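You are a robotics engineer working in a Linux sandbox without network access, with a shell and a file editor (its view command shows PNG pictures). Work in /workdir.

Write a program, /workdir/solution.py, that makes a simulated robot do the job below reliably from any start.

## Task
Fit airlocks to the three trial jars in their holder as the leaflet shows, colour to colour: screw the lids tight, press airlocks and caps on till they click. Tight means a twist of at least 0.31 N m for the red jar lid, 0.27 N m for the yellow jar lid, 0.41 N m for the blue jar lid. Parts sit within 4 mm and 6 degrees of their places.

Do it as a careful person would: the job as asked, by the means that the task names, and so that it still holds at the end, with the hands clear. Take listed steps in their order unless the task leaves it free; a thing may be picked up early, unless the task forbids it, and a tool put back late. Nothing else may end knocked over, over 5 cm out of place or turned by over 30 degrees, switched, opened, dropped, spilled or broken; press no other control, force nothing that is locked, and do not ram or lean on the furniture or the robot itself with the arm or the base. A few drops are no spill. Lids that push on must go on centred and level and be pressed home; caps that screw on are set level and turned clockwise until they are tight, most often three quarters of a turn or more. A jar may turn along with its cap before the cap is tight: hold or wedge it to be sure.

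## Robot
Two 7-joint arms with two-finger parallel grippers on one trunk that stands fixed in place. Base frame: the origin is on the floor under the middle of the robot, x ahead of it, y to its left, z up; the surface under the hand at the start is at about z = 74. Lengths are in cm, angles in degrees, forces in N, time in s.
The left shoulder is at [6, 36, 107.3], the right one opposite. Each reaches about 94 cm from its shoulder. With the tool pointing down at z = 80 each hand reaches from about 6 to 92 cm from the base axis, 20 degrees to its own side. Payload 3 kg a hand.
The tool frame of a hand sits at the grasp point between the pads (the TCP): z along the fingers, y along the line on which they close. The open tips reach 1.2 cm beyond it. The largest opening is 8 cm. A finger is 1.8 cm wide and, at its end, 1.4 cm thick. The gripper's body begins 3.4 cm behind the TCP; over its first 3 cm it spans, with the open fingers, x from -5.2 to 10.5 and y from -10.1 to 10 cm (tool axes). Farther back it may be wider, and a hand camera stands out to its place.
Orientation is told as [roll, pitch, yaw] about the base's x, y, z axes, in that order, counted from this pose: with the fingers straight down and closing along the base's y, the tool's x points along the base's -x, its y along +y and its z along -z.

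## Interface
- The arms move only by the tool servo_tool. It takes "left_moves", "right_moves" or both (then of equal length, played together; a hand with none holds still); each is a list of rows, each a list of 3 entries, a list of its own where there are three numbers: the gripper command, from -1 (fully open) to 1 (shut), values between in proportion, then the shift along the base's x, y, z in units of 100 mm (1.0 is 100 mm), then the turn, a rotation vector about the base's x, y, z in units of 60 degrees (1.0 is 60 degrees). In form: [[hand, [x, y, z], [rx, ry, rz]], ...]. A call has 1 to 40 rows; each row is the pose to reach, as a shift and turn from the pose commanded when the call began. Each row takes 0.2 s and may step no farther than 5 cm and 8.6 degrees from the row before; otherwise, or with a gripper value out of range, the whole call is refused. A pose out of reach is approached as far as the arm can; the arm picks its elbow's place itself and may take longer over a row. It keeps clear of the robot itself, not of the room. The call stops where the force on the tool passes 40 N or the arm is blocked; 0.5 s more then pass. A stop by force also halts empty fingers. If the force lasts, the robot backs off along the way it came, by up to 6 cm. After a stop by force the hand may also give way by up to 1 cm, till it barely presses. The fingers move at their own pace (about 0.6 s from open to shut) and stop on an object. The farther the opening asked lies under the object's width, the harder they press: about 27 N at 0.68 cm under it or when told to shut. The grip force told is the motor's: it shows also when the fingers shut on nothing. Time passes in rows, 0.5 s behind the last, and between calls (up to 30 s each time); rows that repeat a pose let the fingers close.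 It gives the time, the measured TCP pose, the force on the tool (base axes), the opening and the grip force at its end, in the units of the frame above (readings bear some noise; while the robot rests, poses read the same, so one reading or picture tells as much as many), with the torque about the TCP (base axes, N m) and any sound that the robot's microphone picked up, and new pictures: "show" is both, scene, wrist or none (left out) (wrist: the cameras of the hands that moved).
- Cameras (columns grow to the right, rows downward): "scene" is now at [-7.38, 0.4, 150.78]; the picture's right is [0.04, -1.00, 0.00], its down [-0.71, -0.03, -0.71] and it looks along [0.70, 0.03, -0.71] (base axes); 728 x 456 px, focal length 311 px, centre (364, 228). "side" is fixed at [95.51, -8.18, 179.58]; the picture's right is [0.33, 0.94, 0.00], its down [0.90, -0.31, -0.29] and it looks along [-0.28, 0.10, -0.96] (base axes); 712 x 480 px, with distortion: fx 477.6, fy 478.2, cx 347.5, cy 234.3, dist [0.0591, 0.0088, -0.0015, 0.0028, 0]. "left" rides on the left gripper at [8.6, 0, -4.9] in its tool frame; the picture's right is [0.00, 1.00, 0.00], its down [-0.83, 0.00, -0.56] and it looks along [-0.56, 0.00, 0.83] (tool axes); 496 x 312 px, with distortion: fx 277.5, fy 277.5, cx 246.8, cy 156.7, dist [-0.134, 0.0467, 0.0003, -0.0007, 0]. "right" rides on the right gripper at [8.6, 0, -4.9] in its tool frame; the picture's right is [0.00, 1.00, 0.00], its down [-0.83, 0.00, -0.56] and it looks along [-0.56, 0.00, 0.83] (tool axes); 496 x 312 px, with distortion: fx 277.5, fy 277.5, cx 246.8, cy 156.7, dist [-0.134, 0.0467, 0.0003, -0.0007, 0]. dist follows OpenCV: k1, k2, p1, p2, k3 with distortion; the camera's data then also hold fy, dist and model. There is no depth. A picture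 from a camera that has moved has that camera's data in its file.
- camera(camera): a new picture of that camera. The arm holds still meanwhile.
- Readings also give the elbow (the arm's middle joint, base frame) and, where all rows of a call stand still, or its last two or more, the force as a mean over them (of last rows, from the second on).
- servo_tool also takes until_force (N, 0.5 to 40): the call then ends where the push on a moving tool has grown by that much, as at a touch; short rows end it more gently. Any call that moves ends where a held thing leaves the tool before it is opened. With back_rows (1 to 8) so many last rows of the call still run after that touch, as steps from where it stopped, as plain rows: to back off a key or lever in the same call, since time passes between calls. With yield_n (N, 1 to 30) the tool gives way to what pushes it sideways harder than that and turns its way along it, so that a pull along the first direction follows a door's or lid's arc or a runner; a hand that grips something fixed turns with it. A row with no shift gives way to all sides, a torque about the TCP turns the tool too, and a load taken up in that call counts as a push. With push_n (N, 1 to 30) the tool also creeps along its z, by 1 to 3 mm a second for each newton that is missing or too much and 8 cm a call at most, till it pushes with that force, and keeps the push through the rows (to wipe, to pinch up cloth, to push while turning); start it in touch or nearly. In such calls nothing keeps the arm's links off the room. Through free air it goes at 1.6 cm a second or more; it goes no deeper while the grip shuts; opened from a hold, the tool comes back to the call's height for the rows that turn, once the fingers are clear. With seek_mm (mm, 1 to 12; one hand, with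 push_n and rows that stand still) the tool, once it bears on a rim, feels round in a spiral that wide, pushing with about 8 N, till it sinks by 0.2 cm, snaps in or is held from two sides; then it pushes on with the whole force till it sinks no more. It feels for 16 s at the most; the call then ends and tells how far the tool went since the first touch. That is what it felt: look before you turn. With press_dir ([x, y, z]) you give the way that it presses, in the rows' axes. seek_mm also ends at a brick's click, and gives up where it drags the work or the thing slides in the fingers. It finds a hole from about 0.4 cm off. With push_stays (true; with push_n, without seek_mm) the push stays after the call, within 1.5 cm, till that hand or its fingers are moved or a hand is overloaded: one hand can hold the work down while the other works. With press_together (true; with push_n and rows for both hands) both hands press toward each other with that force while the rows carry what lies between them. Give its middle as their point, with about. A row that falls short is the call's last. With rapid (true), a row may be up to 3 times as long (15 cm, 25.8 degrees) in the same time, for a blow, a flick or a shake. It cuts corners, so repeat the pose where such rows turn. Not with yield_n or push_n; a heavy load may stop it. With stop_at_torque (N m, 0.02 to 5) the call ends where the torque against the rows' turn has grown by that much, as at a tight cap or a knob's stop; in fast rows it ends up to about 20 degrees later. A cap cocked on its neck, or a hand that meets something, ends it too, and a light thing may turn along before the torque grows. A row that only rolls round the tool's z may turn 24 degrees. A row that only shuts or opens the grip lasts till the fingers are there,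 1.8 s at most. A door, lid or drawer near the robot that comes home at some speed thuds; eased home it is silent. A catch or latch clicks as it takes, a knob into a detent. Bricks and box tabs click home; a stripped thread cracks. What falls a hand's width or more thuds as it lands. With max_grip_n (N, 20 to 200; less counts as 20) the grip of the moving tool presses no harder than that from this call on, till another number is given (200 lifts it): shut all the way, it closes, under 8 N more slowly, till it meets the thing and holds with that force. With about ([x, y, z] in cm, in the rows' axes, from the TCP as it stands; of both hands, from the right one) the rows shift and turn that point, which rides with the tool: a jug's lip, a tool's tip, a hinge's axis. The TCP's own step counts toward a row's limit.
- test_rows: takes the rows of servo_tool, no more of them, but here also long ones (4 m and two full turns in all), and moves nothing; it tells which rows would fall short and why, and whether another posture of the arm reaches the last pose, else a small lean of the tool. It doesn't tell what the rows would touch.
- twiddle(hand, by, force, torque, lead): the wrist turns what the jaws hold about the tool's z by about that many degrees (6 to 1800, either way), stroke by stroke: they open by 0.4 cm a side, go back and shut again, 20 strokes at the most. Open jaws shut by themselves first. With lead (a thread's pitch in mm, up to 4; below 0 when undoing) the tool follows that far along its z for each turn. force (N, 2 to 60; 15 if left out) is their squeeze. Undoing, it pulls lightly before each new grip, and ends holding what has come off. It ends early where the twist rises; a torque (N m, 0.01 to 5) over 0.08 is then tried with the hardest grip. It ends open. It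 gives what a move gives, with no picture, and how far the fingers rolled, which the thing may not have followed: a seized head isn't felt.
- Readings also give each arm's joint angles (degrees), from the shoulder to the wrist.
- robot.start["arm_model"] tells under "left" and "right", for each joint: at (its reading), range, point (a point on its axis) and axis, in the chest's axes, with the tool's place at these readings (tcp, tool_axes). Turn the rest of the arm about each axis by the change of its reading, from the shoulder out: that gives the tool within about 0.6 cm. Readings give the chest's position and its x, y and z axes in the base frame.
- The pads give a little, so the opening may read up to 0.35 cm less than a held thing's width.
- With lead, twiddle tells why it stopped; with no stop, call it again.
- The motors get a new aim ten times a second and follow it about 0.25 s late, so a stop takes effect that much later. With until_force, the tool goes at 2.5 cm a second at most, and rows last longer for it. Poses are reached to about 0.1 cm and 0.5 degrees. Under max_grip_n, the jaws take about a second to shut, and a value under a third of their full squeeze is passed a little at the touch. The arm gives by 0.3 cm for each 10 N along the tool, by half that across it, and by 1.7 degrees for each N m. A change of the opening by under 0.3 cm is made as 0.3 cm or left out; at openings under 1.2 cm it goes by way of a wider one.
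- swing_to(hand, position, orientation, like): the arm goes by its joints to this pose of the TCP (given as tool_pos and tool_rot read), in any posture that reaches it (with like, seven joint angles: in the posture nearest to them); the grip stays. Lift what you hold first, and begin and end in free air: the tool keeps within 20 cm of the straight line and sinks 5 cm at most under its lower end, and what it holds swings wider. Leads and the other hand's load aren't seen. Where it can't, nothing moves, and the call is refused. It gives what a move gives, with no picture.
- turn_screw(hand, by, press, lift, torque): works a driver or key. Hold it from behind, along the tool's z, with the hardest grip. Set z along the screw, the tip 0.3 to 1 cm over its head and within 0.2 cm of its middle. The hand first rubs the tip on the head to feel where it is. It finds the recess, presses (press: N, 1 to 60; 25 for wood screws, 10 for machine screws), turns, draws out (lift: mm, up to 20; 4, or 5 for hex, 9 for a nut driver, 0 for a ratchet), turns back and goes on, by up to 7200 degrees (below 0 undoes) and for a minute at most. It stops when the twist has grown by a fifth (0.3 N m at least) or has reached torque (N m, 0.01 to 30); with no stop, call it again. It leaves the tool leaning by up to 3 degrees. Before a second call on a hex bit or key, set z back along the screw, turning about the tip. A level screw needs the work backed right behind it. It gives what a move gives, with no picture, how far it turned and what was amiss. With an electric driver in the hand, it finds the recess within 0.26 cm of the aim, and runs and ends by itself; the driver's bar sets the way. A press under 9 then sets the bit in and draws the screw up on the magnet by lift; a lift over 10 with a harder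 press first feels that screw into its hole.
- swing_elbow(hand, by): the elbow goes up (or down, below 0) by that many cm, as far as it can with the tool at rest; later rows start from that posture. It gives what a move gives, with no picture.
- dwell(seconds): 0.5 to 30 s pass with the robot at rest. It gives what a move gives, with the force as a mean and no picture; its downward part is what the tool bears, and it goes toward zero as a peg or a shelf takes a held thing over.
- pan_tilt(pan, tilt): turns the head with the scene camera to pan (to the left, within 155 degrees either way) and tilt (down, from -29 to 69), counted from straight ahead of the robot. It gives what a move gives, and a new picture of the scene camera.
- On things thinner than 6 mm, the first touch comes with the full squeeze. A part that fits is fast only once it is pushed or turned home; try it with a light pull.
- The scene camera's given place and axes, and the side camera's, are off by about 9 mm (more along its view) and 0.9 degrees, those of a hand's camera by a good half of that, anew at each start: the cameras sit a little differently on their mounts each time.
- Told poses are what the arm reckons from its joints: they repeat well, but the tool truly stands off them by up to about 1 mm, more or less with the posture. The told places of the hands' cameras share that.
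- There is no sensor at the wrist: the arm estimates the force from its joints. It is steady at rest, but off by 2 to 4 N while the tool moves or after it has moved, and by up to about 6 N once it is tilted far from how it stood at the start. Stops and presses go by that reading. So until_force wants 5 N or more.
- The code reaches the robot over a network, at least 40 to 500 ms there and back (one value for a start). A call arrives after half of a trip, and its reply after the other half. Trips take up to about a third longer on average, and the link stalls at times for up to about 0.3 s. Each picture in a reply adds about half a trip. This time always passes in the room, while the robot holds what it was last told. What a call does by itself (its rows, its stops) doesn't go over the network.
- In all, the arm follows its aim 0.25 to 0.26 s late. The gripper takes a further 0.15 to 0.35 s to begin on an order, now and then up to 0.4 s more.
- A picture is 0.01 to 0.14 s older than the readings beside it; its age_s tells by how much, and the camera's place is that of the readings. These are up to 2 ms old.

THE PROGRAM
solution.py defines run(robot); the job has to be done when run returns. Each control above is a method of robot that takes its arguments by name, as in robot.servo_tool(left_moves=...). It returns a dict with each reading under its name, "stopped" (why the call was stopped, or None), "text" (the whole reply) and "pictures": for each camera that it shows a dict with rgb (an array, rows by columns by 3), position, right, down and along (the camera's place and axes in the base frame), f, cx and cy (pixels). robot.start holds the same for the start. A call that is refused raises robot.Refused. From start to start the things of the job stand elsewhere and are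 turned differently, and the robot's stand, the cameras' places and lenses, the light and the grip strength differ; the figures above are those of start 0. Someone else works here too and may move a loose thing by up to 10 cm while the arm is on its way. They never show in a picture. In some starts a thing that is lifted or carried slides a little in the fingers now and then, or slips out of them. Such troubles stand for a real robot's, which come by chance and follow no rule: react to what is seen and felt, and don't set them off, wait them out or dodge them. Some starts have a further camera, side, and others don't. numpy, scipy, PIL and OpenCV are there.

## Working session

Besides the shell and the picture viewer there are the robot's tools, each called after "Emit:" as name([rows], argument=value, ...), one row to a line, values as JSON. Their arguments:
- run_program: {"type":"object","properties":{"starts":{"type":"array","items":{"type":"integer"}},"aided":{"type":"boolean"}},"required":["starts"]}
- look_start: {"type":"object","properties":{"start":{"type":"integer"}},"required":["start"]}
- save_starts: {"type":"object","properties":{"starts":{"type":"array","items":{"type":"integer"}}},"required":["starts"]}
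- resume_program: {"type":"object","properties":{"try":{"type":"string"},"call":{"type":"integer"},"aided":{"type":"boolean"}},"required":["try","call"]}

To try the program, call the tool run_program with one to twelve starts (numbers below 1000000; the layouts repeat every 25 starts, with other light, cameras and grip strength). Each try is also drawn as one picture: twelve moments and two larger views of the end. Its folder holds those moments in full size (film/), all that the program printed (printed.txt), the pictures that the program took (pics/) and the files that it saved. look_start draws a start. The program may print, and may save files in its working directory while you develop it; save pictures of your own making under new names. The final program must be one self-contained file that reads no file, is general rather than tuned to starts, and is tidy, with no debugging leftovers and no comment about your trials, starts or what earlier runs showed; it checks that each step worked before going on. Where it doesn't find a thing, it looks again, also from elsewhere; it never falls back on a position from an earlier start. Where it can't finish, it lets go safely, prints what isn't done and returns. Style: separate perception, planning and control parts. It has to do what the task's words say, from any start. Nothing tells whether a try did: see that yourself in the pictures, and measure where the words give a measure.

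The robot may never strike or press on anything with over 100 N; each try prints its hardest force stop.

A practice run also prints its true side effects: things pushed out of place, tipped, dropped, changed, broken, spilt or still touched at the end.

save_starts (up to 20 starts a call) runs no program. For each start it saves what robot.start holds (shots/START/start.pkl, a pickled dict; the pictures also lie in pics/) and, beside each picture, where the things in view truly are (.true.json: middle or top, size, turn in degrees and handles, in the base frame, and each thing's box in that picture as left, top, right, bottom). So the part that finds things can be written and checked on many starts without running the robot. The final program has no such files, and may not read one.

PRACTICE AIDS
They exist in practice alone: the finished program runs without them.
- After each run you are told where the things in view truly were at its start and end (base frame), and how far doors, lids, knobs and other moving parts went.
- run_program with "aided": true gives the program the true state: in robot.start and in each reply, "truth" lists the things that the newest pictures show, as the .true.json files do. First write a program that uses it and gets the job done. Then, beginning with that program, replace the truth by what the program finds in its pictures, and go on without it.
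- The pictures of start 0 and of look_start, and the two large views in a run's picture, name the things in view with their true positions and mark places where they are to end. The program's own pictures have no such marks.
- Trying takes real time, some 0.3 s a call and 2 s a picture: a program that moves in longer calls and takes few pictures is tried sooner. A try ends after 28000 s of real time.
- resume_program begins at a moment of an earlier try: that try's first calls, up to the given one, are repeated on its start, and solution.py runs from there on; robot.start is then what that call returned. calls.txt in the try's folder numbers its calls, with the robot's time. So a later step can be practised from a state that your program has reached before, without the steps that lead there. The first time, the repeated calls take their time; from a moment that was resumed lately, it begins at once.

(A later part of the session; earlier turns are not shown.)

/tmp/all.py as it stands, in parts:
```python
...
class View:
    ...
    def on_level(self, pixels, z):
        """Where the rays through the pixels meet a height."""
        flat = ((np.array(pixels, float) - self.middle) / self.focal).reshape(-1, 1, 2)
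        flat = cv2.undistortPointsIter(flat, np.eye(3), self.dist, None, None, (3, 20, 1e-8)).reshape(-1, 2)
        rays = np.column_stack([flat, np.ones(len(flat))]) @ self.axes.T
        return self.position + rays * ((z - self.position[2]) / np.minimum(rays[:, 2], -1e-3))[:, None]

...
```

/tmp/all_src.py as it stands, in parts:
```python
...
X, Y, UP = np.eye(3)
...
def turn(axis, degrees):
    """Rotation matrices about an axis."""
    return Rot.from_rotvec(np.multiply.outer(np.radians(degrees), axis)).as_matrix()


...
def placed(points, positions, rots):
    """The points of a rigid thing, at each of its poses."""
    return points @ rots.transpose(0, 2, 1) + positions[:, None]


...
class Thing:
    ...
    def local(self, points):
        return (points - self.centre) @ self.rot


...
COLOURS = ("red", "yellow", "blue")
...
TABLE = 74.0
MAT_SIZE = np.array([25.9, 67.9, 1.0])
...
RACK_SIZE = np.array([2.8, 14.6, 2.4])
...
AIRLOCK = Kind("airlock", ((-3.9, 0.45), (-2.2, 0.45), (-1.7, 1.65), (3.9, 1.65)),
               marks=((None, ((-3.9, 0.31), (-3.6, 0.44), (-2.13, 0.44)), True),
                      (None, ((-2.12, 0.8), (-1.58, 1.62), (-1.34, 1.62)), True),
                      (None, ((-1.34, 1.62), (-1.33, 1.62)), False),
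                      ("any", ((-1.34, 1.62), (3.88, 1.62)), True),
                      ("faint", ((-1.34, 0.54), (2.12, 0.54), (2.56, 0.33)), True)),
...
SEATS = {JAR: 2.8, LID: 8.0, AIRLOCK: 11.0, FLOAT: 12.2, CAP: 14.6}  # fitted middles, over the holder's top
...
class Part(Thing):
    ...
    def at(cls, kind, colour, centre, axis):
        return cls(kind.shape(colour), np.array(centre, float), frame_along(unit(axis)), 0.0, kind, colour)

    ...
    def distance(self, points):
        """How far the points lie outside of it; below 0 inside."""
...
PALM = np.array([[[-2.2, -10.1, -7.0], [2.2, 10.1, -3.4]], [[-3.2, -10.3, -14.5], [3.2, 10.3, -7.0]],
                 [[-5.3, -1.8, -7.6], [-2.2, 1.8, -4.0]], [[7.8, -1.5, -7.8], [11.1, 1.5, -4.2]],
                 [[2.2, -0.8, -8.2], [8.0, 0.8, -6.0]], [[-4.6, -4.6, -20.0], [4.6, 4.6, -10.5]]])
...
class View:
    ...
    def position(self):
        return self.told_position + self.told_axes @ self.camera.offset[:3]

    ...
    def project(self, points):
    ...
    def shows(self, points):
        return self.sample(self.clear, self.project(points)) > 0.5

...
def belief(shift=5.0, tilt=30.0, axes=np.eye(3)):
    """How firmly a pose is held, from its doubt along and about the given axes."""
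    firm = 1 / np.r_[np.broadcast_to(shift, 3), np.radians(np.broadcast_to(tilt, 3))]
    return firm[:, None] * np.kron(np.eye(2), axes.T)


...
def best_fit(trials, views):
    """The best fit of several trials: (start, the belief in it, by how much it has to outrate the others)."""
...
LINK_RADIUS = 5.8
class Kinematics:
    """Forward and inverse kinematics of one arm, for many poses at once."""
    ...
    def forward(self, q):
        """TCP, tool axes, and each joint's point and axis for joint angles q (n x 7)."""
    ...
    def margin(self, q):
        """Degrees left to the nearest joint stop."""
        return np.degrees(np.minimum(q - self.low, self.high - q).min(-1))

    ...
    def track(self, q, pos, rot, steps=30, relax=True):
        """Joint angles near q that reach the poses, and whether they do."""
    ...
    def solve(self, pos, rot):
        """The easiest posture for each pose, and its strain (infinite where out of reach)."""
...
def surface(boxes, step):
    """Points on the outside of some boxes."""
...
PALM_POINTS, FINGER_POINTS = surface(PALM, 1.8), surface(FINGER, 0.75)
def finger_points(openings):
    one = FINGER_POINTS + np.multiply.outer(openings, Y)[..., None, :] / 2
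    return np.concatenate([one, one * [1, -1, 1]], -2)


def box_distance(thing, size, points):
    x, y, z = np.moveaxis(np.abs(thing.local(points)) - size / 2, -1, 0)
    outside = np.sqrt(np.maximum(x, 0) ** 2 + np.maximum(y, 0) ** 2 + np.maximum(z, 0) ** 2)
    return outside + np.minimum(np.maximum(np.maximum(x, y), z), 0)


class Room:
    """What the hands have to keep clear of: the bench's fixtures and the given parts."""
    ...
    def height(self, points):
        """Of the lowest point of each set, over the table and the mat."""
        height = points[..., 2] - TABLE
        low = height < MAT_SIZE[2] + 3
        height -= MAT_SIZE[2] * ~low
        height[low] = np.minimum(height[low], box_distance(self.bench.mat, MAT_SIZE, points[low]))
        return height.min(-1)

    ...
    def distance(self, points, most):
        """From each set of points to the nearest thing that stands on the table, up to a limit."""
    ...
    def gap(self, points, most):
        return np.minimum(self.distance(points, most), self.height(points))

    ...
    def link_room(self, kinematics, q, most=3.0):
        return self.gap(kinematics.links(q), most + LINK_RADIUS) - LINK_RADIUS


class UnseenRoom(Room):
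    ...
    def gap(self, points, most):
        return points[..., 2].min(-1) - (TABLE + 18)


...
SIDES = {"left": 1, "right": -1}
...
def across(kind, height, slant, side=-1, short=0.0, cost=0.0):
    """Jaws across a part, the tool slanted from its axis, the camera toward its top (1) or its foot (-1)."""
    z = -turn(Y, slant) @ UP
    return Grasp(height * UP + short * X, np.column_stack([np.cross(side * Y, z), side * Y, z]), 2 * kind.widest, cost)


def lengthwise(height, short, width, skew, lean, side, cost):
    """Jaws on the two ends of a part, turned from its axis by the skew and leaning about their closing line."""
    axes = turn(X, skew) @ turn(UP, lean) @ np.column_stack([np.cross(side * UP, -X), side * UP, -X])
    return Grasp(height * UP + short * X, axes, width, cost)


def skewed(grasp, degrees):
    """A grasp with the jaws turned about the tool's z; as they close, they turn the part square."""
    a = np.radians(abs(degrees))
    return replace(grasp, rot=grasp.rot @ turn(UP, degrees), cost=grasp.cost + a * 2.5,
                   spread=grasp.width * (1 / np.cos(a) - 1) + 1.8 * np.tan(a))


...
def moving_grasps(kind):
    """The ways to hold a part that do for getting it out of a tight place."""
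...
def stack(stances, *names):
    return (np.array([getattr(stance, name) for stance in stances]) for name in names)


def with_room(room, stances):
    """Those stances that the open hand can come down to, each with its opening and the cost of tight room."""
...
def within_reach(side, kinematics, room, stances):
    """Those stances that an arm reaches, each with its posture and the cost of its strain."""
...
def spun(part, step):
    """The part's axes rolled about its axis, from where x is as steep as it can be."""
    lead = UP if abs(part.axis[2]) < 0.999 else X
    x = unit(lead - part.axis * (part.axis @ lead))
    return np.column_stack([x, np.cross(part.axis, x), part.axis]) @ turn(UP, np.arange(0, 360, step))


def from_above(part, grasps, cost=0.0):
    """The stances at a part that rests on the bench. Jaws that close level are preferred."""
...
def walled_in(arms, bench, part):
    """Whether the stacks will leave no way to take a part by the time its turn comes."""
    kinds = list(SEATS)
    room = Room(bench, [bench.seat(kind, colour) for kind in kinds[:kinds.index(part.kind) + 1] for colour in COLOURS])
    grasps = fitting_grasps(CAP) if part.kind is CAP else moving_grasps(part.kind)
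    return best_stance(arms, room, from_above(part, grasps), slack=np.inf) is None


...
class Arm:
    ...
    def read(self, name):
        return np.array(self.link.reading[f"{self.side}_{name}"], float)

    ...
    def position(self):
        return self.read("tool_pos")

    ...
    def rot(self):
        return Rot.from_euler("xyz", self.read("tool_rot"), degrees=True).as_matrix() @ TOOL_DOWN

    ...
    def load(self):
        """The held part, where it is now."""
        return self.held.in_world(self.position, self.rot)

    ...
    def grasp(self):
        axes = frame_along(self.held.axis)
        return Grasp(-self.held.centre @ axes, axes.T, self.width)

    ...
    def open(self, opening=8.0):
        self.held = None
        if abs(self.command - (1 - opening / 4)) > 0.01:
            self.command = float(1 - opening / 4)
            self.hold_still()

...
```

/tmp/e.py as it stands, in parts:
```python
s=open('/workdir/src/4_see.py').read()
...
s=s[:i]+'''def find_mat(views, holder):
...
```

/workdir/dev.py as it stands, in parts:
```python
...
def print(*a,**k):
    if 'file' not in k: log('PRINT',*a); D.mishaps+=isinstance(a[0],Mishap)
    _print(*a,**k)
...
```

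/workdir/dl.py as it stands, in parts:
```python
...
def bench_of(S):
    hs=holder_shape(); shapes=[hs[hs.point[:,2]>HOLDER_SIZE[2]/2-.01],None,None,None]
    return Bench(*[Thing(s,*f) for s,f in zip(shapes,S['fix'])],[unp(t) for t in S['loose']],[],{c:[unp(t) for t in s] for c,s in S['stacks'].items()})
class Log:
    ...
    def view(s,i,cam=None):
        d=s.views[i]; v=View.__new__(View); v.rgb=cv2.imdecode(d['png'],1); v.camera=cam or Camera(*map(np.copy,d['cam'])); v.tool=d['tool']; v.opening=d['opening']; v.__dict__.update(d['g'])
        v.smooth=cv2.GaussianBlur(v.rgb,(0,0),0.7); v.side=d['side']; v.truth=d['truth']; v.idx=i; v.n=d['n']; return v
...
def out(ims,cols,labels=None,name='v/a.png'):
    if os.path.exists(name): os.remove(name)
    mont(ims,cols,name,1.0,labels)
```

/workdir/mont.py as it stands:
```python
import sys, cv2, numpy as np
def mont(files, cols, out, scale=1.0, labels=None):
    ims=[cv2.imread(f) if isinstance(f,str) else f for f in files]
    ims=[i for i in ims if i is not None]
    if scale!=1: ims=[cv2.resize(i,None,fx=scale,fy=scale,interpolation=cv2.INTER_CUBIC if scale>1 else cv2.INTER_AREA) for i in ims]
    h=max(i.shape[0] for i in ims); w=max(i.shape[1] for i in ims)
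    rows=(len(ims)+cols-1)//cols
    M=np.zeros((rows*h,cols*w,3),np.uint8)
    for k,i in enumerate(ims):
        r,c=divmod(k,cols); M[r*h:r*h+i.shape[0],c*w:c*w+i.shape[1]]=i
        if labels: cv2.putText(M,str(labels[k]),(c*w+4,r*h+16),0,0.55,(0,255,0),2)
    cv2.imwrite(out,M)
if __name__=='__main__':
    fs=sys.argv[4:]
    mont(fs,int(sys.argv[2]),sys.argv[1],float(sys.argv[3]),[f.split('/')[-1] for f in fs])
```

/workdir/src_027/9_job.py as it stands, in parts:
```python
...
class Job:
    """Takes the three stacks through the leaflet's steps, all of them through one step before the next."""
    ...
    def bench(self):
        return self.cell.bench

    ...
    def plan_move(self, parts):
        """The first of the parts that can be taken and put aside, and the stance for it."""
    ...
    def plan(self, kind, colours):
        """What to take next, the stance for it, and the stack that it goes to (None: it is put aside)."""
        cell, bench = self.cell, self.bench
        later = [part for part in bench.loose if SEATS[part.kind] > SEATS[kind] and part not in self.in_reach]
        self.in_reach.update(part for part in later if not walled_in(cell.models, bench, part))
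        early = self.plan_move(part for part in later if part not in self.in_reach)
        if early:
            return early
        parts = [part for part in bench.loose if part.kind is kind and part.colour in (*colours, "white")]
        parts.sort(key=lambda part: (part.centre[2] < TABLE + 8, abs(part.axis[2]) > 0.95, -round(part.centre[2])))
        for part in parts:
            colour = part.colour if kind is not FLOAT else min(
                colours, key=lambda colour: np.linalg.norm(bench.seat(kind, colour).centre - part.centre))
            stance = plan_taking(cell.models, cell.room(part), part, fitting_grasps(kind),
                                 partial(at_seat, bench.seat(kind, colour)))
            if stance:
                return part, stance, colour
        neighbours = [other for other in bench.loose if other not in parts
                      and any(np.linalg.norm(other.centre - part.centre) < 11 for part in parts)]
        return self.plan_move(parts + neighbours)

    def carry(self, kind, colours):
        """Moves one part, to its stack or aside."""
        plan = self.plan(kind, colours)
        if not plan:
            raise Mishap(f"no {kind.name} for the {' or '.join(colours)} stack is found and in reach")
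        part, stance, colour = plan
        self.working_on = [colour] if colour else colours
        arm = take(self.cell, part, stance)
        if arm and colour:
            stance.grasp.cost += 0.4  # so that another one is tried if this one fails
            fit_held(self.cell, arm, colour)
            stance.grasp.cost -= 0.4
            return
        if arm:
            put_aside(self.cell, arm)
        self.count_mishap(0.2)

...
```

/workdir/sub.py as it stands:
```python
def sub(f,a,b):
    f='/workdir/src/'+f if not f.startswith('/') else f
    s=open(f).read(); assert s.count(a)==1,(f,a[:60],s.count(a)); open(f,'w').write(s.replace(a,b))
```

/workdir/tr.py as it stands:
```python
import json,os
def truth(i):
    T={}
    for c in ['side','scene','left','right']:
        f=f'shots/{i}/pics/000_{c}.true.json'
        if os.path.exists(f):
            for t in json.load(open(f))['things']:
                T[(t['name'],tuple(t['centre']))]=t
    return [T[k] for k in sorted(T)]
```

View /workdir/v/a.png

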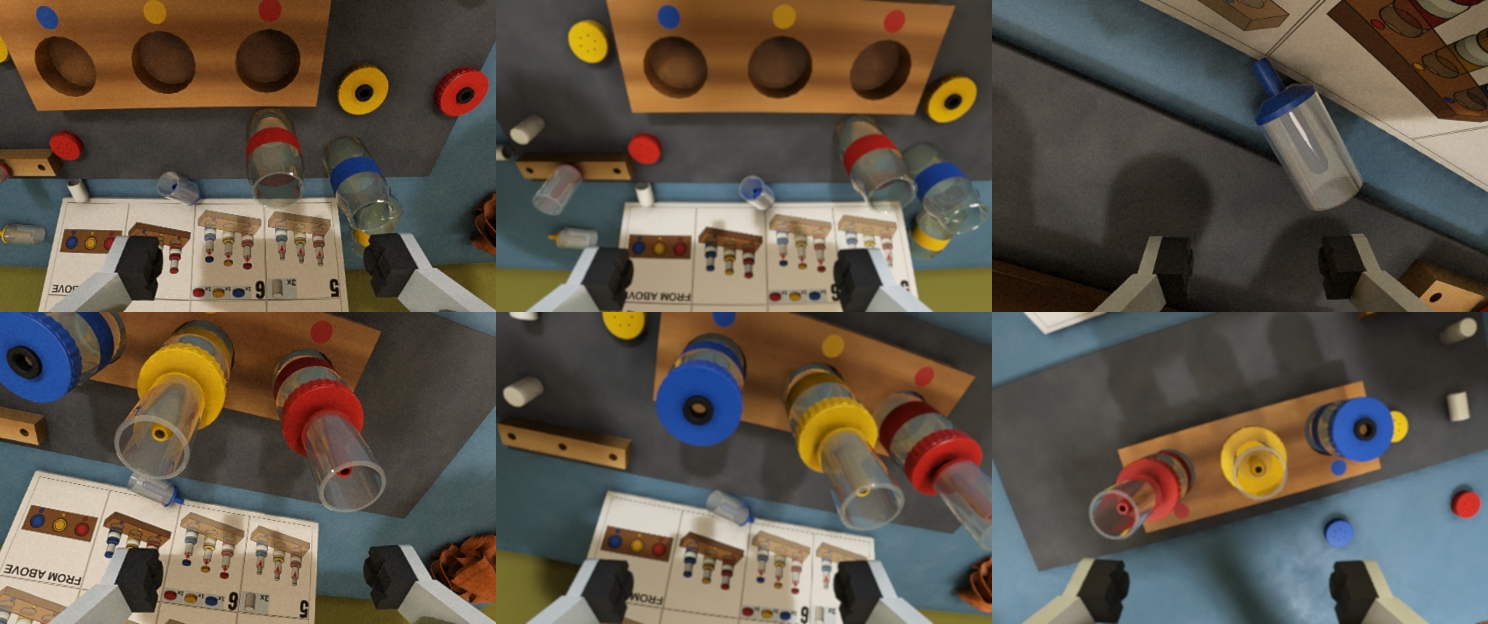

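```bash
cd /workdir; export OMP_NUM_THREADS=1 OPENBLAS_NUM_THREADS=1; ls runs | awk -F_start '$2%25==11'; cat > t46.py <<'E'
from dl import *
start=pickle.load(open('shots/0/start.pkl','rb'))
K={s:Kinematics(start,s) for s in SIDES}
L=Log('027_start225')
for n in (314,372):
    S=[S for S in L.states if S['n']==n][0]; B=bench_of(S)
    part=[p for p in B.loose if p.kind is AIRLOCK and p.colour=='blue'][0]
    room=Room(B,[p for p in B.parts if p is not part])
    st=from_above(part,moving_grasps(AIRLOCK)); print(len(st))
    P,R,Bk=stack(st,'position','rot','back'); W=np.array([min(8,s.grasp.width+s.grasp.spread+.7) for s in st])
    f=room.distance(placed(finger_points(W),P,R),1.5); h=room.height(placed(finger_points(W),P,R)); p=room.distance(placed(PALM_POINTS,P,R),1.5); ph=room.height(placed(PALM_POINTS,P,R))
    m=np.min([f-.03,h-.1,p-.33,ph-.28],0)
    for k in np.argsort(-m)[:8]: print(f'{m[k]:.2f} f{f[k]:.2f} h{h[k]:.2f} p{p[k]:.2f} ph{ph[k]:.2f}',st[k].grasp.offset,st[k].grasp.width,round(st[k].grasp.spread,2),R[k][:,2],R[k][:,1])
    ro=with_room(room,st); print('roomy',len(ro),[len(within_reach(s,K[s],room,ro)) for s in K] if ro else 0)
E
python3 t46.py
```

```text
020_start11
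3044
0.95 f1.50 h1.05 p1.50 ph3.40 [0.5 0.  1.1] 6.5 0.0 [ 0.2  -0.04 -0.98] [ 0.05  1.   -0.03]
0.93 f1.50 h1.03 p1.50 ph1.34 [0.5 0.  1.1] 6.5 0.0 [ 0.37 -0.05 -0.93] [ 0.05  1.   -0.03]
0.89 f1.50 h0.99 p1.50 ph2.17 [0.5 0.  1.1] 6.5 0.0 [ 0.53 -0.05 -0.85] [-0.05 -1.    0.03]
0.88 f1.50 h0.98 p1.50 ph2.65 [0.5 0.  1.1] 6.5 0.0 [ 0.27  0.01 -0.96] [0.08 1.   0.03]
0.82 f0.85 h0.94 p1.50 ph2.04 [1.6  0.   0.85] 6.1 0.7 [ 0.29 -0.32 -0.9 ] [ 0.29  0.93 -0.24]
0.81 f0.84 h1.00 p1.47 ph1.13 [1.8  0.   0.85] 6.1 0.0 [ 0.53 -0.48 -0.7 ] [-0.52 -0.83  0.18]
0.80 f0.83 h1.21 p1.14 ph3.26 [1.6  0.   0.85] 6.1 0.7 [ 0.18 -0.26 -0.95] [ 0.28  0.94 -0.21]
0.80 f0.85 h0.90 p1.50 ph2.21 [1.6  0.   0.85] 6.1 0.7 [ 0.44 -0.35 -0.82] [-0.29 -0.93  0.24]
roomy 93 [14, 1]
3044
0.95 f1.50 h1.05 p1.50 ph3.40 [0.5 0.  1.1] 6.5 0.0 [ 0.2  -0.04 -0.98] [ 0.05  1.   -0.03]
0.93 f1.50 h1.03 p1.50 ph1.34 [0.5 0.  1.1] 6.5 0.0 [ 0.37 -0.05 -0.93] [ 0.05  1.   -0.03]
0.89 f1.50 h0.99 p1.50 ph2.17 [0.5 0.  1.1] 6.5 0.0 [ 0.53 -0.05 -0.85] [-0.05 -1.    0.03]
0.88 f1.50 h0.98 p1.50 ph2.65 [0.5 0.  1.1] 6.5 0.0 [ 0.27  0.01 -0.96] [0.08 1.   0.03]
0.82 f0.85 h0.94 p1.50 ph2.04 [1.6  0.   0.85] 6.1 0.7 [ 0.29 -0.32 -0.9 ] [ 0.29  0.93 -0.24]
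0.81 f0.84 h1.00 p1.30 ph1.13 [1.8  0.   0.85] 6.1 0.0 [ 0.53 -0.48 -0.7 ] [-0.52 -0.83  0.18]
0.80 f0.83 h1.21 p1.14 ph3.26 [1.6  0.   0.85] 6.1 0.7 [ 0.18 -0.26 -0.95] [ 0.28  0.94 -0.21]
0.80 f0.85 h0.90 p1.50 ph2.21 [1.6  0.   0.85] 6.1 0.7 [ 0.44 -0.35 -0.82] [-0.29 -0.93  0.24]
roomy 81 [0, 0]
```

```bash
cd /workdir; export OMP_NUM_THREADS=1 OPENBLAS_NUM_THREADS=1; cat >> t46.py <<'E'
P,R,Bk=stack(ro,'position','rot','back')
for s,k in K.items():
    q,strain=k.solve(P,R); bef,re=k.track(q,P+Bk,R,10,False)
    links=np.minimum(room.link_room(k,q),room.link_room(k,bef)); mg=np.minimum(k.margin(q),k.margin(bef))
    ok=np.isfinite(strain)&re&(mg>4); print(s,np.isfinite(strain).sum(),re.sum(),ok.sum())
    for i in np.argsort(-np.where(ok,links,-99))[:5]:
        Lk=k.links(q[i:i+1])[0]; print(f'  {links[i]:.1f} mg{mg[i]:.0f} st{strain[i]:.1f}',np.degrees(q[i]).round(),R[i][:,2],(room.gap(Lk[:,None],12)-LINK_RADIUS).round(1),Lk[2])
E
python3 t46.py | tail -12; python3 - <<'E'
from dl import *
L=Log('020_start11')
ims=[L.view(i).rgb[:,:,::-1] for i in (11,14,15,16)]
out(ims,2)
from tr import truth
for t in truth(11):
    if 'airlock' in t['name'] or 'holder' in t['name'] or 'leaf' in t['name']: print(t)
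E
```

```text
left 51 58 51
  -0.1 mg22 st0.1 [ 19.  77.   2.  42.  22.  48. -10.] [ 0.13 -0.38 -0.92] [ 6.2  4.8  0.6 -0.1  1.5  4.3  6.2  6.2] [71.85 11.64 94.81]
  -1.0 mg19 st0.2 [21. 80.  2. 36. 12. 49. -1.] [ 0.18 -0.26 -0.95] [ 6.2  4.3  0.5 -1.   0.4  4.3  6.2  6.2] [71.7  10.03 95.13]
  -1.0 mg24 st0.1 [ 20.  75.   2.  48.  22.  42. -10.] [ 0.18 -0.36 -0.91] [ 6.2  4.   0.1 -1.   1.2  4.8  6.2  6.2] [70.95 11.05 94.44]
  -1.8 mg13 st0.6 [22. 86.  2. 27.  7. 52. 18.] [ 0.19 -0.22 -0.96] [ 6.2  3.5 -0.2 -1.8 -1.3  3.3  6.2  6.2] [71.48  9.28 94.25]
  -1.8 mg22 st0.1 [22. 77. -0. 43. 12. 43. -0.] [ 0.24 -0.24 -0.94] [ 6.2  3.2 -0.5 -1.8 -0.   4.8  6.2  6.2] [70.88  9.53 94.58]
right 6 10 6
  0.1 mg21 st0.3 [  12.   78.   25.   47.  -25.   39. -184.] [ 0.27  0.23 -0.93] [6.2 4.1 1.3 0.1 4.1 6.2 6.2 6.2] [69.77 -8.56 93.07]
  -0.9 mg24 st0.1 [ 25.  75.   0.  48.   8.  37. -17.] [ 0.27  0.23 -0.93] [ 6.2  3.8  0.6 -0.9  3.3  6.2  6.2  6.2] [68.94 -6.87 93.24]
  -2.0 mg20 st0.3 [   4.   79.   35.   56.  -35.   26. -184.] [ 0.35  0.37 -0.86] [ 5.9  2.7  0.7 -2.   3.3  6.2  6.2  6.2] [ 68.75 -11.2   90.36]
  -3.6 mg17 st0.3 [  30.   82.   -7.   38.  -21.   35. -132.] [ 0.53 -0.05 -0.85] [ 0.5  0.2 -1.8 -3.6  0.9  6.2  6.2  6.2] [67.61 -3.18 91.27]
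  -3.7 mg14 st0.7 [  -4.   85.   47.   60.  -47.   18. -184.] [ 0.41  0.5  -0.76] [ 4.6  2.2  1.6 -3.7  3.1  6.2  6.2  6.2] [ 67.98 -13.3   87.23]
{'name': 'blue airlock', 'centre': [71.8, -17.7, 76.7], 'size': [3.3, 3.3, 7.8], 'yaw': 77.0, 'tilt': 90, 'foot_top_z': [74.4, 78.9], 'box': [250, 142, 285, 198]}
{'name': 'blue airlock cap', 'centre': [42.6, -14.2, 74.6], 'size': [3.9, 3.9, 1.2], 'yaw': 98.0, 'tilt': 0, 'foot_top_z': [74.0, 75.2]}
{'name': 'jar holder', 'centre': [59.0, -4.0, 76.8], 'size': [29.0, 10.4, 3.6], 'yaw': -90.0, 'tilt': 0, 'foot_top_z': [75.0, 78.6], 'box': [264, 21, 499, 128]}
{'name': 'red airlock', 'centre': [81.0, -28.5, 75.6], 'size': [3.3, 3.3, 7.8], 'yaw': 94.0, 'tilt': 90, 'foot_top_z': [73.4, 77.9], 'box': [184, 191, 206, 236]}
{'name': 'red airlock cap', 'centre': [69.3, -10.2, 75.6], 'size': [3.9, 3.9, 1.2], 'yaw': -166.0, 'tilt': 0, 'foot_top_z': [75.0, 76.2], 'box': [310, 134, 342, 163]}
{'name': 'yellow airlock', 'centre': [94.0, -23.5, 76.0], 'size': [3.3, 3.3, 7.8], 'yaw': -68.0, 'tilt': 90, 'foot_top_z': [73.6, 78.3]}
{'name': 'yellow airlock cap', 'centre': [59.5, -34.7, 75.6], 'size': [3.9, 3.9, 1.2], 'yaw': 174.0, 'tilt': 0, 'foot_top_z': [75.0, 76.2], 'box': [107, 57, 144, 94]}
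```

View /workdir/v/a.png

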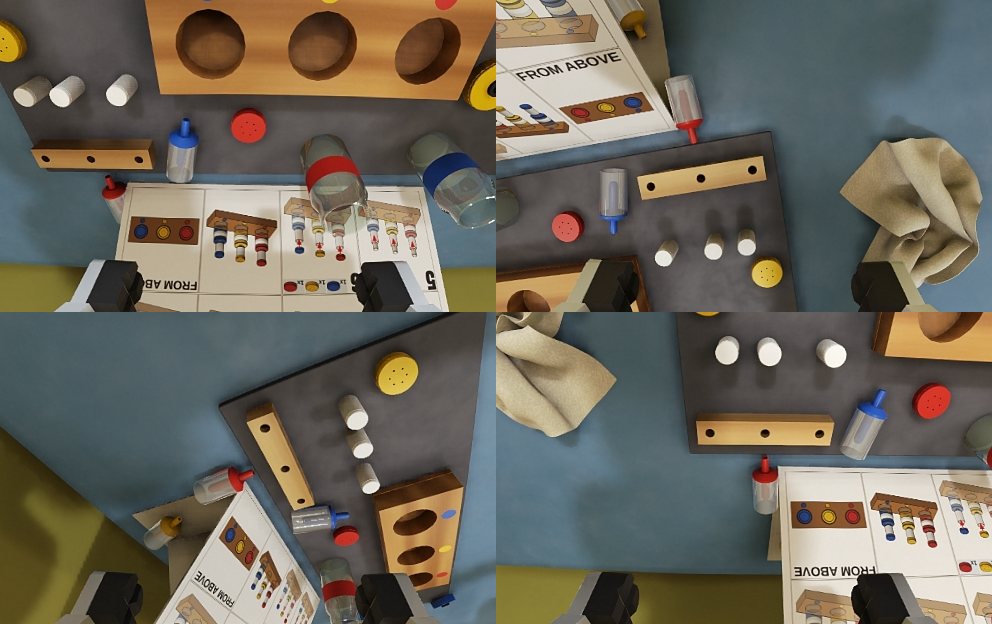

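```bash
cd /workdir; export OMP_NUM_THREADS=1 OPENBLAS_NUM_THREADS=1; python3 - <<'E'
from sub import sub
sub('9_job.py','''        later = [part for part in bench.loose if SEATS[part.kind] > SEATS[kind] and part not in self.in_reach]
        self.in_reach.update(part for part in later if not walled_in(cell.models, bench, part))
        early = self.plan_move(part for part in later if part not in self.in_reach)
''','''        waiting = [part for part in bench.loose if part.centre[2] < TABLE + 8 and part not in self.in_reach]
        self.in_reach.update(part for part in waiting if not walled_in(cell.models, bench, part))
        early = self.plan_move(part for part in waiting if part not in self.in_reach)
''')
sub('9_job.py','''        self.working_on = [colour] if colour else colours
''','''        self.working_on = [colour] if colour else colours
        self.in_reach.discard(part)
''')
E
cat > t47.py <<'E'
from dl import *
start=pickle.load(open('shots/0/start.pkl','rb'))
L=Log('027_start225')
class R: start=start
J=Job(R); J.cell.bench=bench_of([S for S in L.states if S['n']==314][0])
p,s,c=J.plan(AIRLOCK,list(COLOURS)); print(p,c,s.side,s.cost,s.grasp.width)
L=Log('020_start11')
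ims=[]
for i in range(len(L.views)):
    v=L.view(i); c=np.array([94,-23.5,76.]); 
    if v.shows(c[None])[0] and v.position[1]<-27:
        x,y=np.int32(v.project(c)); im=cv2.copyMakeBorder(v.rgb[:,:,::-1],80,80,80,80,0)[y:y+160,x:x+160]; ims.append(cv2.resize(im,None,fx=2.5,fy=2.5,interpolation=cv2.INTER_CUBIC)); print(i,v.position)
out(ims[:6],3)
E
python3 t47.py
```

```text
blue airlock None left 2.241596625591736 6.5
14 [ 77.42 -34.9  108.56]
15 [ 67.99 -49.42 100.75]
16 [ 59.7  -31.28 104.59]
18 [ 79.71 -40.82  85.19]
19 [ 82.89 -43.09  87.51]
20 [ 84.8  -48.89  89.79]
21 [ 83.47 -42.44  97.96]
22 [ 78.55 -37.1   91.24]
```

View /workdir/v/a.png

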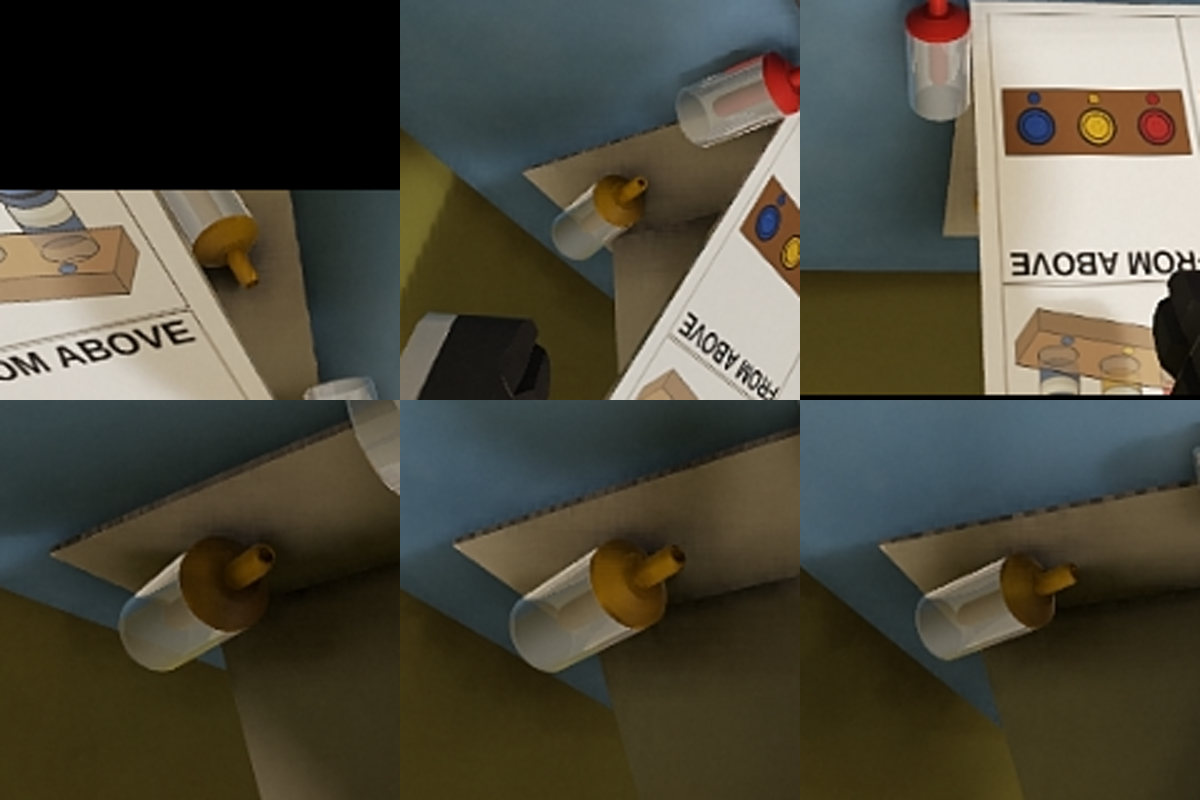

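```bash
cd /workdir; export OMP_NUM_THREADS=1 OPENBLAS_NUM_THREADS=1; SRC=src_026 python3 - <<'E'
from dl import *
L=Log('020_start11'); B=bench_of(L.states[0]) if L.states else None
if B:
    for t in (B.holder,B.mat,B.rack,B.leaflet): print(t.centre,t.rot[:,0])
c=np.array([94,-23.5,76.])
def px(i,col,row,p):
    v=L.view(i); x,y=np.int32(v.project(c)); return v,[[x-80+(p[0]-400*col)/2.5,y-80+(p[1]-400*row)/2.5]]
for i,col,row,pts in ((15,1,0,[(524,172),(615,238),(718,212),(680,122)]),(18,0,1,[(52,553),(270,597),(400,572),(350,428)]),(19,1,1,[(455,545),(665,600),(800,575),(798,438)]),(20,2,1,[(882,546),(985,652),(1195,603),(1195,487)])):
    print(i,[px(i,col,row,p)[0].on_level(px(i,col,row,p)[1],74.3)[0][:2].round(1).tolist() for p in pts])
v=L.view(20); print(v.on_level(px(20,2,1,(800,565))[1],74),v.on_level(px(20,2,1,(1000,725))[1],74))
V=[L.view(i) for i in (15,18,19,20,21,22)]
best=max((best_fit([(Part.at(AIRLOCK,'yellow',c,turn(UP,a)@X),belief(.5,8),0)],V) for a in (10,22,35)),key=lambda p:p.rating); print(best.centre,best.axis,best.rating)
out([L.view(i).rgb[:,:,::-1] for i in (18,20,21,22)],2)
E
```

```text
[58.95 -3.98 76.8 ] [ 1.  0. -0.]
[63.94 -4.02 74.5 ] [-1. -0.  0.]
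[ 72.94 -28.91  76.2 ] [ 1. -0. -0.]
[86.84 -5.98 87.05] [ 0.87 -0.01 -0.49]
15 [[98.5, -26.1], [97.6, -17.6], [89.4, -17.5], [86.9, -26.0]]
18 [[98.0, -27.1], [94.2, -18.8], [89.0, -17.8], [86.2, -27.0]]
19 [[98.1, -27.1], [93.3, -19.3], [87.8, -18.7], [85.6, -26.8]]
20 [[98.1, -27.0], [98.1, -14.8], [86.1, -17.0], [85.1, -26.8]]
[[102.67 -26.45  74.  ]] [[102.45  -0.19  74.  ]]
[ 93.93 -23.55  75.93] [ 0.93  0.38 -0.01] 0.7464041760947218
```

View /workdir/v/a.png

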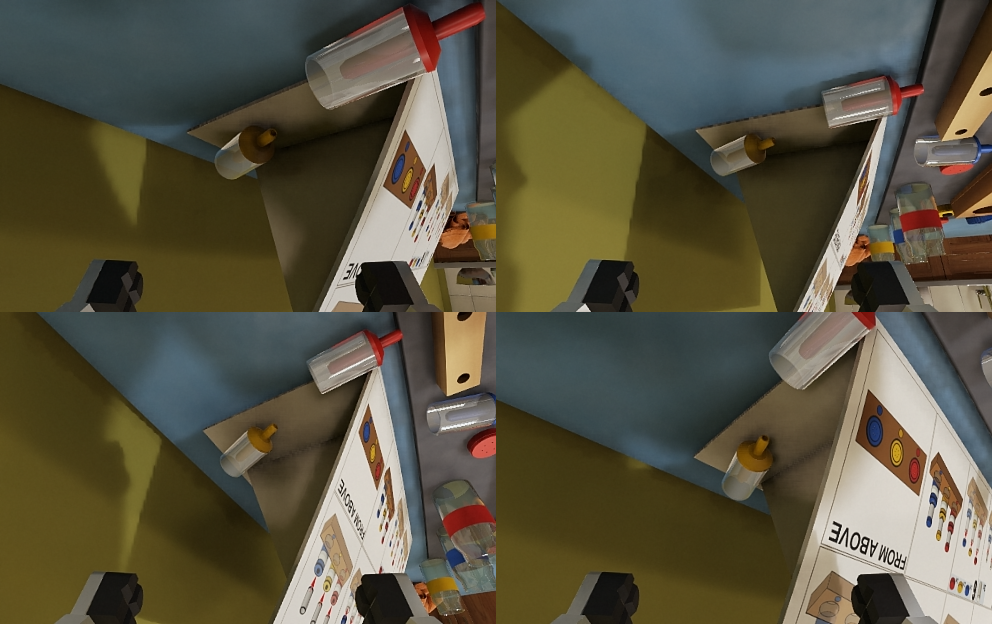

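```bash
cd /workdir; export OMP_NUM_THREADS=1 OPENBLAS_NUM_THREADS=1; cat > t48.py <<'E'
from dl import *
start=pickle.load(open('shots/0/start.pkl','rb')); K=Kinematics(start,'right')
L=Log('020_start11'); B=bench_of(L.states[0]); part=Part.at(AIRLOCK,'yellow',[93.95,-23.55,75.95],[.926,.377,0])
sheet=B.leaflet
def clear(P):
    d=box_distance(sheet,np.array([.8,42,29.7]),P)
    under=sheet.local(P)[...,0]>0
    d=np.minimum(d,np.where(under&(P[...,0]<98.5),-17.8-P[...,1],9))
    d=np.minimum(d,102.6-P[...,0]); 
    d=np.minimum(d,P[...,2]-74-.3*((P[...,1]>-27.3)&(P[...,0]<98.3)))
    d=np.minimum(d,box_distance(B.mat,MAT_SIZE,P)); d=np.minimum(d,box_distance(B.rack,RACK_SIZE,P))
    return d.min(-1)
PP=surface(PALM,1.0); F0=spun(part,360)[0]
def make(fam,p):
    roll,slant,skew,h,short,side=p
    side=1 if side>0 else -1
    if fam=='len':
        g=lengthwise(.85+.25*abs(skew)/30,short,6.1+.4*abs(skew)/30,skew,0,side,0); g=replace(g,rot=g.rot@turn(Y,h)@turn(X,slant)); op=8
    else:
        g=across(AIRLOCK,h,slant,side,short)
        if fam=='stem': g=replace(g,width=.9)
        g=skewed(g,skew); op=min(8,g.width+g.spread+.7)
    F=F0@turn(UP,roll); return part.centre+F@g.offset,F@g.rot,op
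lim={'across':[(-70,70),(0,175),(-35,35),(-1.5,3.6),(0,.9),(-1,1)],'stem':[(-80,80),(40,180),(-45,45),(-3.6,-3.2),(0,.6),(-1,1)],'len':[(-90,90),(-25,25),(-38,38),(-50,50),(.5,1.8),(-1,1)]}
rng=np.random.default_rng(0)
for fam,l in lim.items():
    lo,hi=np.array(l).T
    def score(X):
        M=[make(fam,p) for p in X]; P,R,O=map(np.array,zip(*M))
        c=np.minimum(clear(placed(PP,P,R)),clear(placed(finger_points(O),P,R))+.15)
        c=np.minimum(c,part.distance(placed(PP,P,R)).min(1))
        q,st=K.solve(P,R); miss=np.linalg.norm(K.forward(q)[0]-P,axis=1)
        head=P-21*R[:,:,2]; far=np.linalg.norm((head-[6,-36,107.3]),axis=1)
        return np.where(np.isfinite(st),c,np.minimum(c,0)-1-np.maximum(far-80,0)),P,R
    X_=rng.uniform(lo,hi,(1500,6))
    for it in range(9):
        s,P,R=score(X_); k=np.argsort(-s)[:30]; el=X_[k]
        if it==8:
            for j in k[:3]: print(fam,round(s[j],2),X_[j].round(1),P[j],R[j][:,2],R[j][:,1])
        X_=np.vstack([el,np.clip(np.repeat(el,10,0)+rng.normal(0,1,(300,6))*(hi-lo)*.15*.72**it,lo,hi)])
E
time python3 t48.py
```

```text
across -0.17 [ 36.1 137.  -35.   -1.5   0.9   0.8] [ 92.76 -24.61  76.67] [ 0.53  0.65 -0.55] [ 0.71 -0.69 -0.14]
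across -0.17 [ 37.9 138.3 -35.   -1.5   0.9   0.9] [ 92.76 -24.61  76.64] [ 0.54  0.66 -0.53] [ 0.7  -0.7  -0.17]
across -0.17 [ 37.  137.7 -34.9  -1.5   0.9   1. ] [ 92.76 -24.61  76.66] [ 0.53  0.65 -0.54] [ 0.7  -0.7  -0.16]
stem -0.12 [ 25.8 128.1 -40.9  -3.2   0.5   0.9] [ 91.04 -24.98  76.41] [ 0.44  0.55 -0.71] [ 0.8  -0.6   0.03]
stem -0.12 [ 33.1 135.2 -36.3  -3.3   0.5   0.7] [ 90.99 -25.02  76.33] [ 0.51  0.62 -0.59] [ 0.73 -0.68 -0.09]
stem -0.12 [ 30.7 131.7 -38.4  -3.3   0.5   1. ] [ 91.02 -25.02  76.38] [ 0.47  0.6  -0.64] [ 0.76 -0.64 -0.04]
len -1.35 [ -0.3 -25.  -34.3  49.7   1.7   0.2] [ 95.   -23.11  77.69] [ 0.56  0.58 -0.59] [ 0.82 -0.5   0.28]
len -1.35 [ -6.1  21.6 -37.4 -35.1   1.8  -0.4] [ 94.95 -22.94  77.74] [ 0.53  0.34 -0.78] [-0.83  0.41 -0.38]
len -1.36 [  0.9 -25.  -34.9  47.3   1.8   0.2] [ 95.02 -23.15  77.73] [ 0.56  0.57 -0.61] [ 0.82 -0.51  0.27]
real	0m22.757s
user	0m16.201s
sys	0m6.501s
```

```bash
cd /workdir; export OMP_NUM_THREADS=1 OPENBLAS_NUM_THREADS=1; python3 - <<'E'
s=open('t48.py').read()
s=s.replace("lim={'across':[(-70,70),(0,175),(-35,35),(-1.5,3.6),(0,.9),(-1,1)],'stem':[(-80,80),(40,180),(-45,45),(-3.6,-3.2),(0,.6),(-1,1)],'len':[(-90,90),(-25,25),(-38,38),(-50,50),(.5,1.8),(-1,1)]}",
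"lim={'across':[(-70,70),(90,175),(-60,0),(-1.5,3.6),(0,.9),(-1,1)],'stem':[(-80,80),(90,180),(-70,0),(-4.0,-3.2),(0,.6),(-1,1)]}")
s=s.replace("g=skewed(g,skew); op=min(8,g.width+g.spread+.7)","g=replace(g,rot=g.rot@turn(UP,skew)); op=7 if fam=='across' else 3")
s=s.replace("print(fam,round(s[j],2),","print(fam,round(s[j],2),'true skew',round(np.degrees(np.arcsin(abs(R[j][:,1]@part.axis)))),'sheet',round(box_distance(sheet,np.array([.8,42,29.7]),PP@R[j].T+P[j]).min(),2),'low',round((PP@R[j].T+P[j])[:,2].min(),2),'q',np.degrees(K.solve(P[j],R[j])[0][0]).round(),")
open('t49.py','w').write(s)
E
python3 t49.py; cat shots/11/*.true.json | python3 -c "
import sys,re
s=sys.stdin.read(); print(set(re.findall(r'\"name\": \"([^\"]*)\"',s)))"; grep -il leaflet runs/0*/printed.txt | head -3
```

```text
across -0.12 true skew 28 sheet -0.12 low 75.07 q [ 1. 91.  7. 25. 50. 41. 98.] [ 31.  131.9 -38.6  -1.5   0.8   0.6] [ 92.72 -24.52  76.67] [ 0.47  0.61 -0.64] [ 0.76 -0.64 -0.05]
across -0.13 true skew 27 sheet -0.13 low 74.99 q [ 2. 91.  5. 25. 54. 41. 98.] [ 31.  132.7 -37.9  -1.5   0.8   0.6] [ 92.72 -24.51  76.66] [ 0.48  0.61 -0.63] [ 0.75 -0.65 -0.05]
across -0.14 true skew 26 sheet -0.14 low 74.78 q [ 2. 91.  6. 25. 55. 41. 98.] [ 32.7 133.4 -37.5  -1.5   0.8   0.7] [ 92.73 -24.53  76.64] [ 0.49  0.62 -0.61] [ 0.75 -0.66 -0.08]
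stem -0.12 true skew 29 sheet -0.12 low 74.85 q [ 3. 79.  2. 46. 63. 38. 86.] [ 30.1 130.9 -39.2  -3.3   0.4   0.5] [ 90.97 -24.98  76.3 ] [ 0.46  0.6  -0.65] [ 0.77 -0.63 -0.03]
stem -0.12 true skew 32 sheet -0.12 low 75.2 q [ 4. 79. -0. 44. 58. 39. 88.] [ 26.5 127.4 -41.4  -3.4   0.2   1. ] [ 90.87 -24.9   76.13] [ 0.43  0.56 -0.71] [ 0.81 -0.59  0.03]
stem -0.12 true skew 29 sheet -0.12 low 74.94 q [ 3. 78.  2. 46. 62. 37. 86.] [ 29.3 130.7 -39.4  -3.3   0.4   0.6] [ 90.95 -24.98  76.3 ] [ 0.46  0.59 -0.66] [ 0.78 -0.63 -0.02]
set()
runs/018_start16/printed.txt
runs/019_start105/printed.txtcat: 'shots/11/*.true.json': No such file or directory
```

```bash
cd /workdir; export OMP_NUM_THREADS=1 OPENBLAS_NUM_THREADS=1; python3 - <<'E'
s=open('t49.py').read()
s=s.replace("d=box_distance(sheet,np.array([.8,42,29.7]),P)\n","d=sd(P)\n").replace("box_distance(sheet,np.array([.8,42,29.7]),PP@R[j].T+P[j])","sd(PP@R[j].T+P[j])")
s=s.replace("def clear(P):","def sd(P):\n    l=sheet.local(P); return np.maximum(l[...,0]-.5,-l[...,1]-21)\ndef clear(P):")
s=s.replace("'across':[(-70,70),(90,175),(-60,0),","'len':[(-90,90),(-25,25),(-38,38),(-50,50),(.5,1.8),(-1,1)],'across':[(-90,90),(60,175),(-80,0),").replace("'stem':[(-80,80),(90,180),(-70,0)","'stem':[(-90,90),(60,180),(-90,0)")
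s=s.replace("X_=rng.uniform(lo,hi,(1500,6))","X_=rng.uniform(lo,hi,(2500,6))").replace("range(9)","range(13)").replace("it==8","it==12").replace(".72**it",".78**it")
open('t49.py','w').write(s)
E
python3 t49.py; grep -ih leaflet runs/018_start16/printed.txt | cut -c1-300 | head -3; ls shots/11 shots/11/pics
```

```text
len -2.64 true skew 38 sheet -1.63 low 72.49 q [   4.   98.   24.    7.   13.   43. -156.] [37.6 25.  33.6 38.   1.8 -0.7] [ 95.41 -24.14  77.37] [ 0.52  0.48 -0.71] [-0.43 -0.57 -0.7 ]
len -2.67 true skew 38 sheet -1.66 low 72.48 q [   4.   98.   24.    7.   13.   43. -155.] [38.4 25.  32.8 38.5  1.8 -0.7] [ 95.4  -24.14  77.33] [ 0.52  0.48 -0.71] [-0.44 -0.56 -0.7 ]
len -2.67 true skew 44 sheet -1.59 low 72.77 q [   4.   98.   22.    7.   11.   42. -144.] [47.  24.8 25.3 43.9  1.8 -0.4] [ 95.43 -24.37  77.18] [ 0.52  0.44 -0.73] [-0.56 -0.47 -0.68]
across -1.87 true skew 46 sheet -1.87 low 72.67 q [-2. 92. 18. 25. 40. 40. 58.] [ 32.3 132.7 -80.   -1.4   0.9   1. ] [ 92.79 -24.53  76.7 ] [ 0.48  0.62 -0.62] [ 0.86 -0.19  0.47]
across -1.87 true skew 48 sheet -1.87 low 72.84 q [ 0. 91. 14. 25. 40. 40. 59.] [ 28.8 131.1 -80.   -1.4   0.9   1. ] [ 92.81 -24.48  76.74] [ 0.47  0.58 -0.66] [ 0.86 -0.15  0.48]
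across -1.88 true skew 47 sheet -1.88 low 72.7 q [-0. 91. 13. 25. 44. 40. 58.] [ 30.9 132.  -80.   -1.5   0.9   0.3] [ 92.77 -24.51  76.68] [ 0.48  0.61 -0.64] [ 0.86 -0.18  0.48]
stem -0.36 true skew 62 sheet -0.34 low 73.93 q [  -3.   89.   20.   26.   18.   50. -121.] [ 25.6 118.  -90.   -3.6   0.6  -1. ] [ 90.69 -25.13  76.45] [ 0.29  0.53 -0.8 ] [-0.89 -0.15 -0.42]
stem -0.36 true skew 62 sheet -0.35 low 73.97 q [  -1.   88.   12.   26.   27.   50. -122.] [ 24.8 117.9 -90.   -3.6   0.5  -1. ] [ 90.7  -25.12  76.44] [ 0.29  0.52 -0.8 ] [-0.89 -0.15 -0.42]
stem -0.36 true skew 62 sheet -0.36 low 73.89 q [  -3.   89.   20.   26.   19.   50. -121.] [ 26.2 118.2 -90.   -3.6   0.6  -1. ] [ 90.67 -25.15  76.45] [ 0.29  0.54 -0.79] [-0.9  -0.14 -0.42]
the holder, the mat, the rack and the leaflet weren't all made out
the holder, the mat, the rack and the leaflet weren't all made out
the holder, the mat, the rack and the leaflet weren't all made out
shots/11:
pics
start.pkl

shots/11/pics:
000_left.json
000_left.png
000_left.true.json
000_right.json
000_right.png
000_right.true.json
000_scene.json
000_scene.png
000_scene.true.json
000_side.json
000_side.png
000_side.true.json
```

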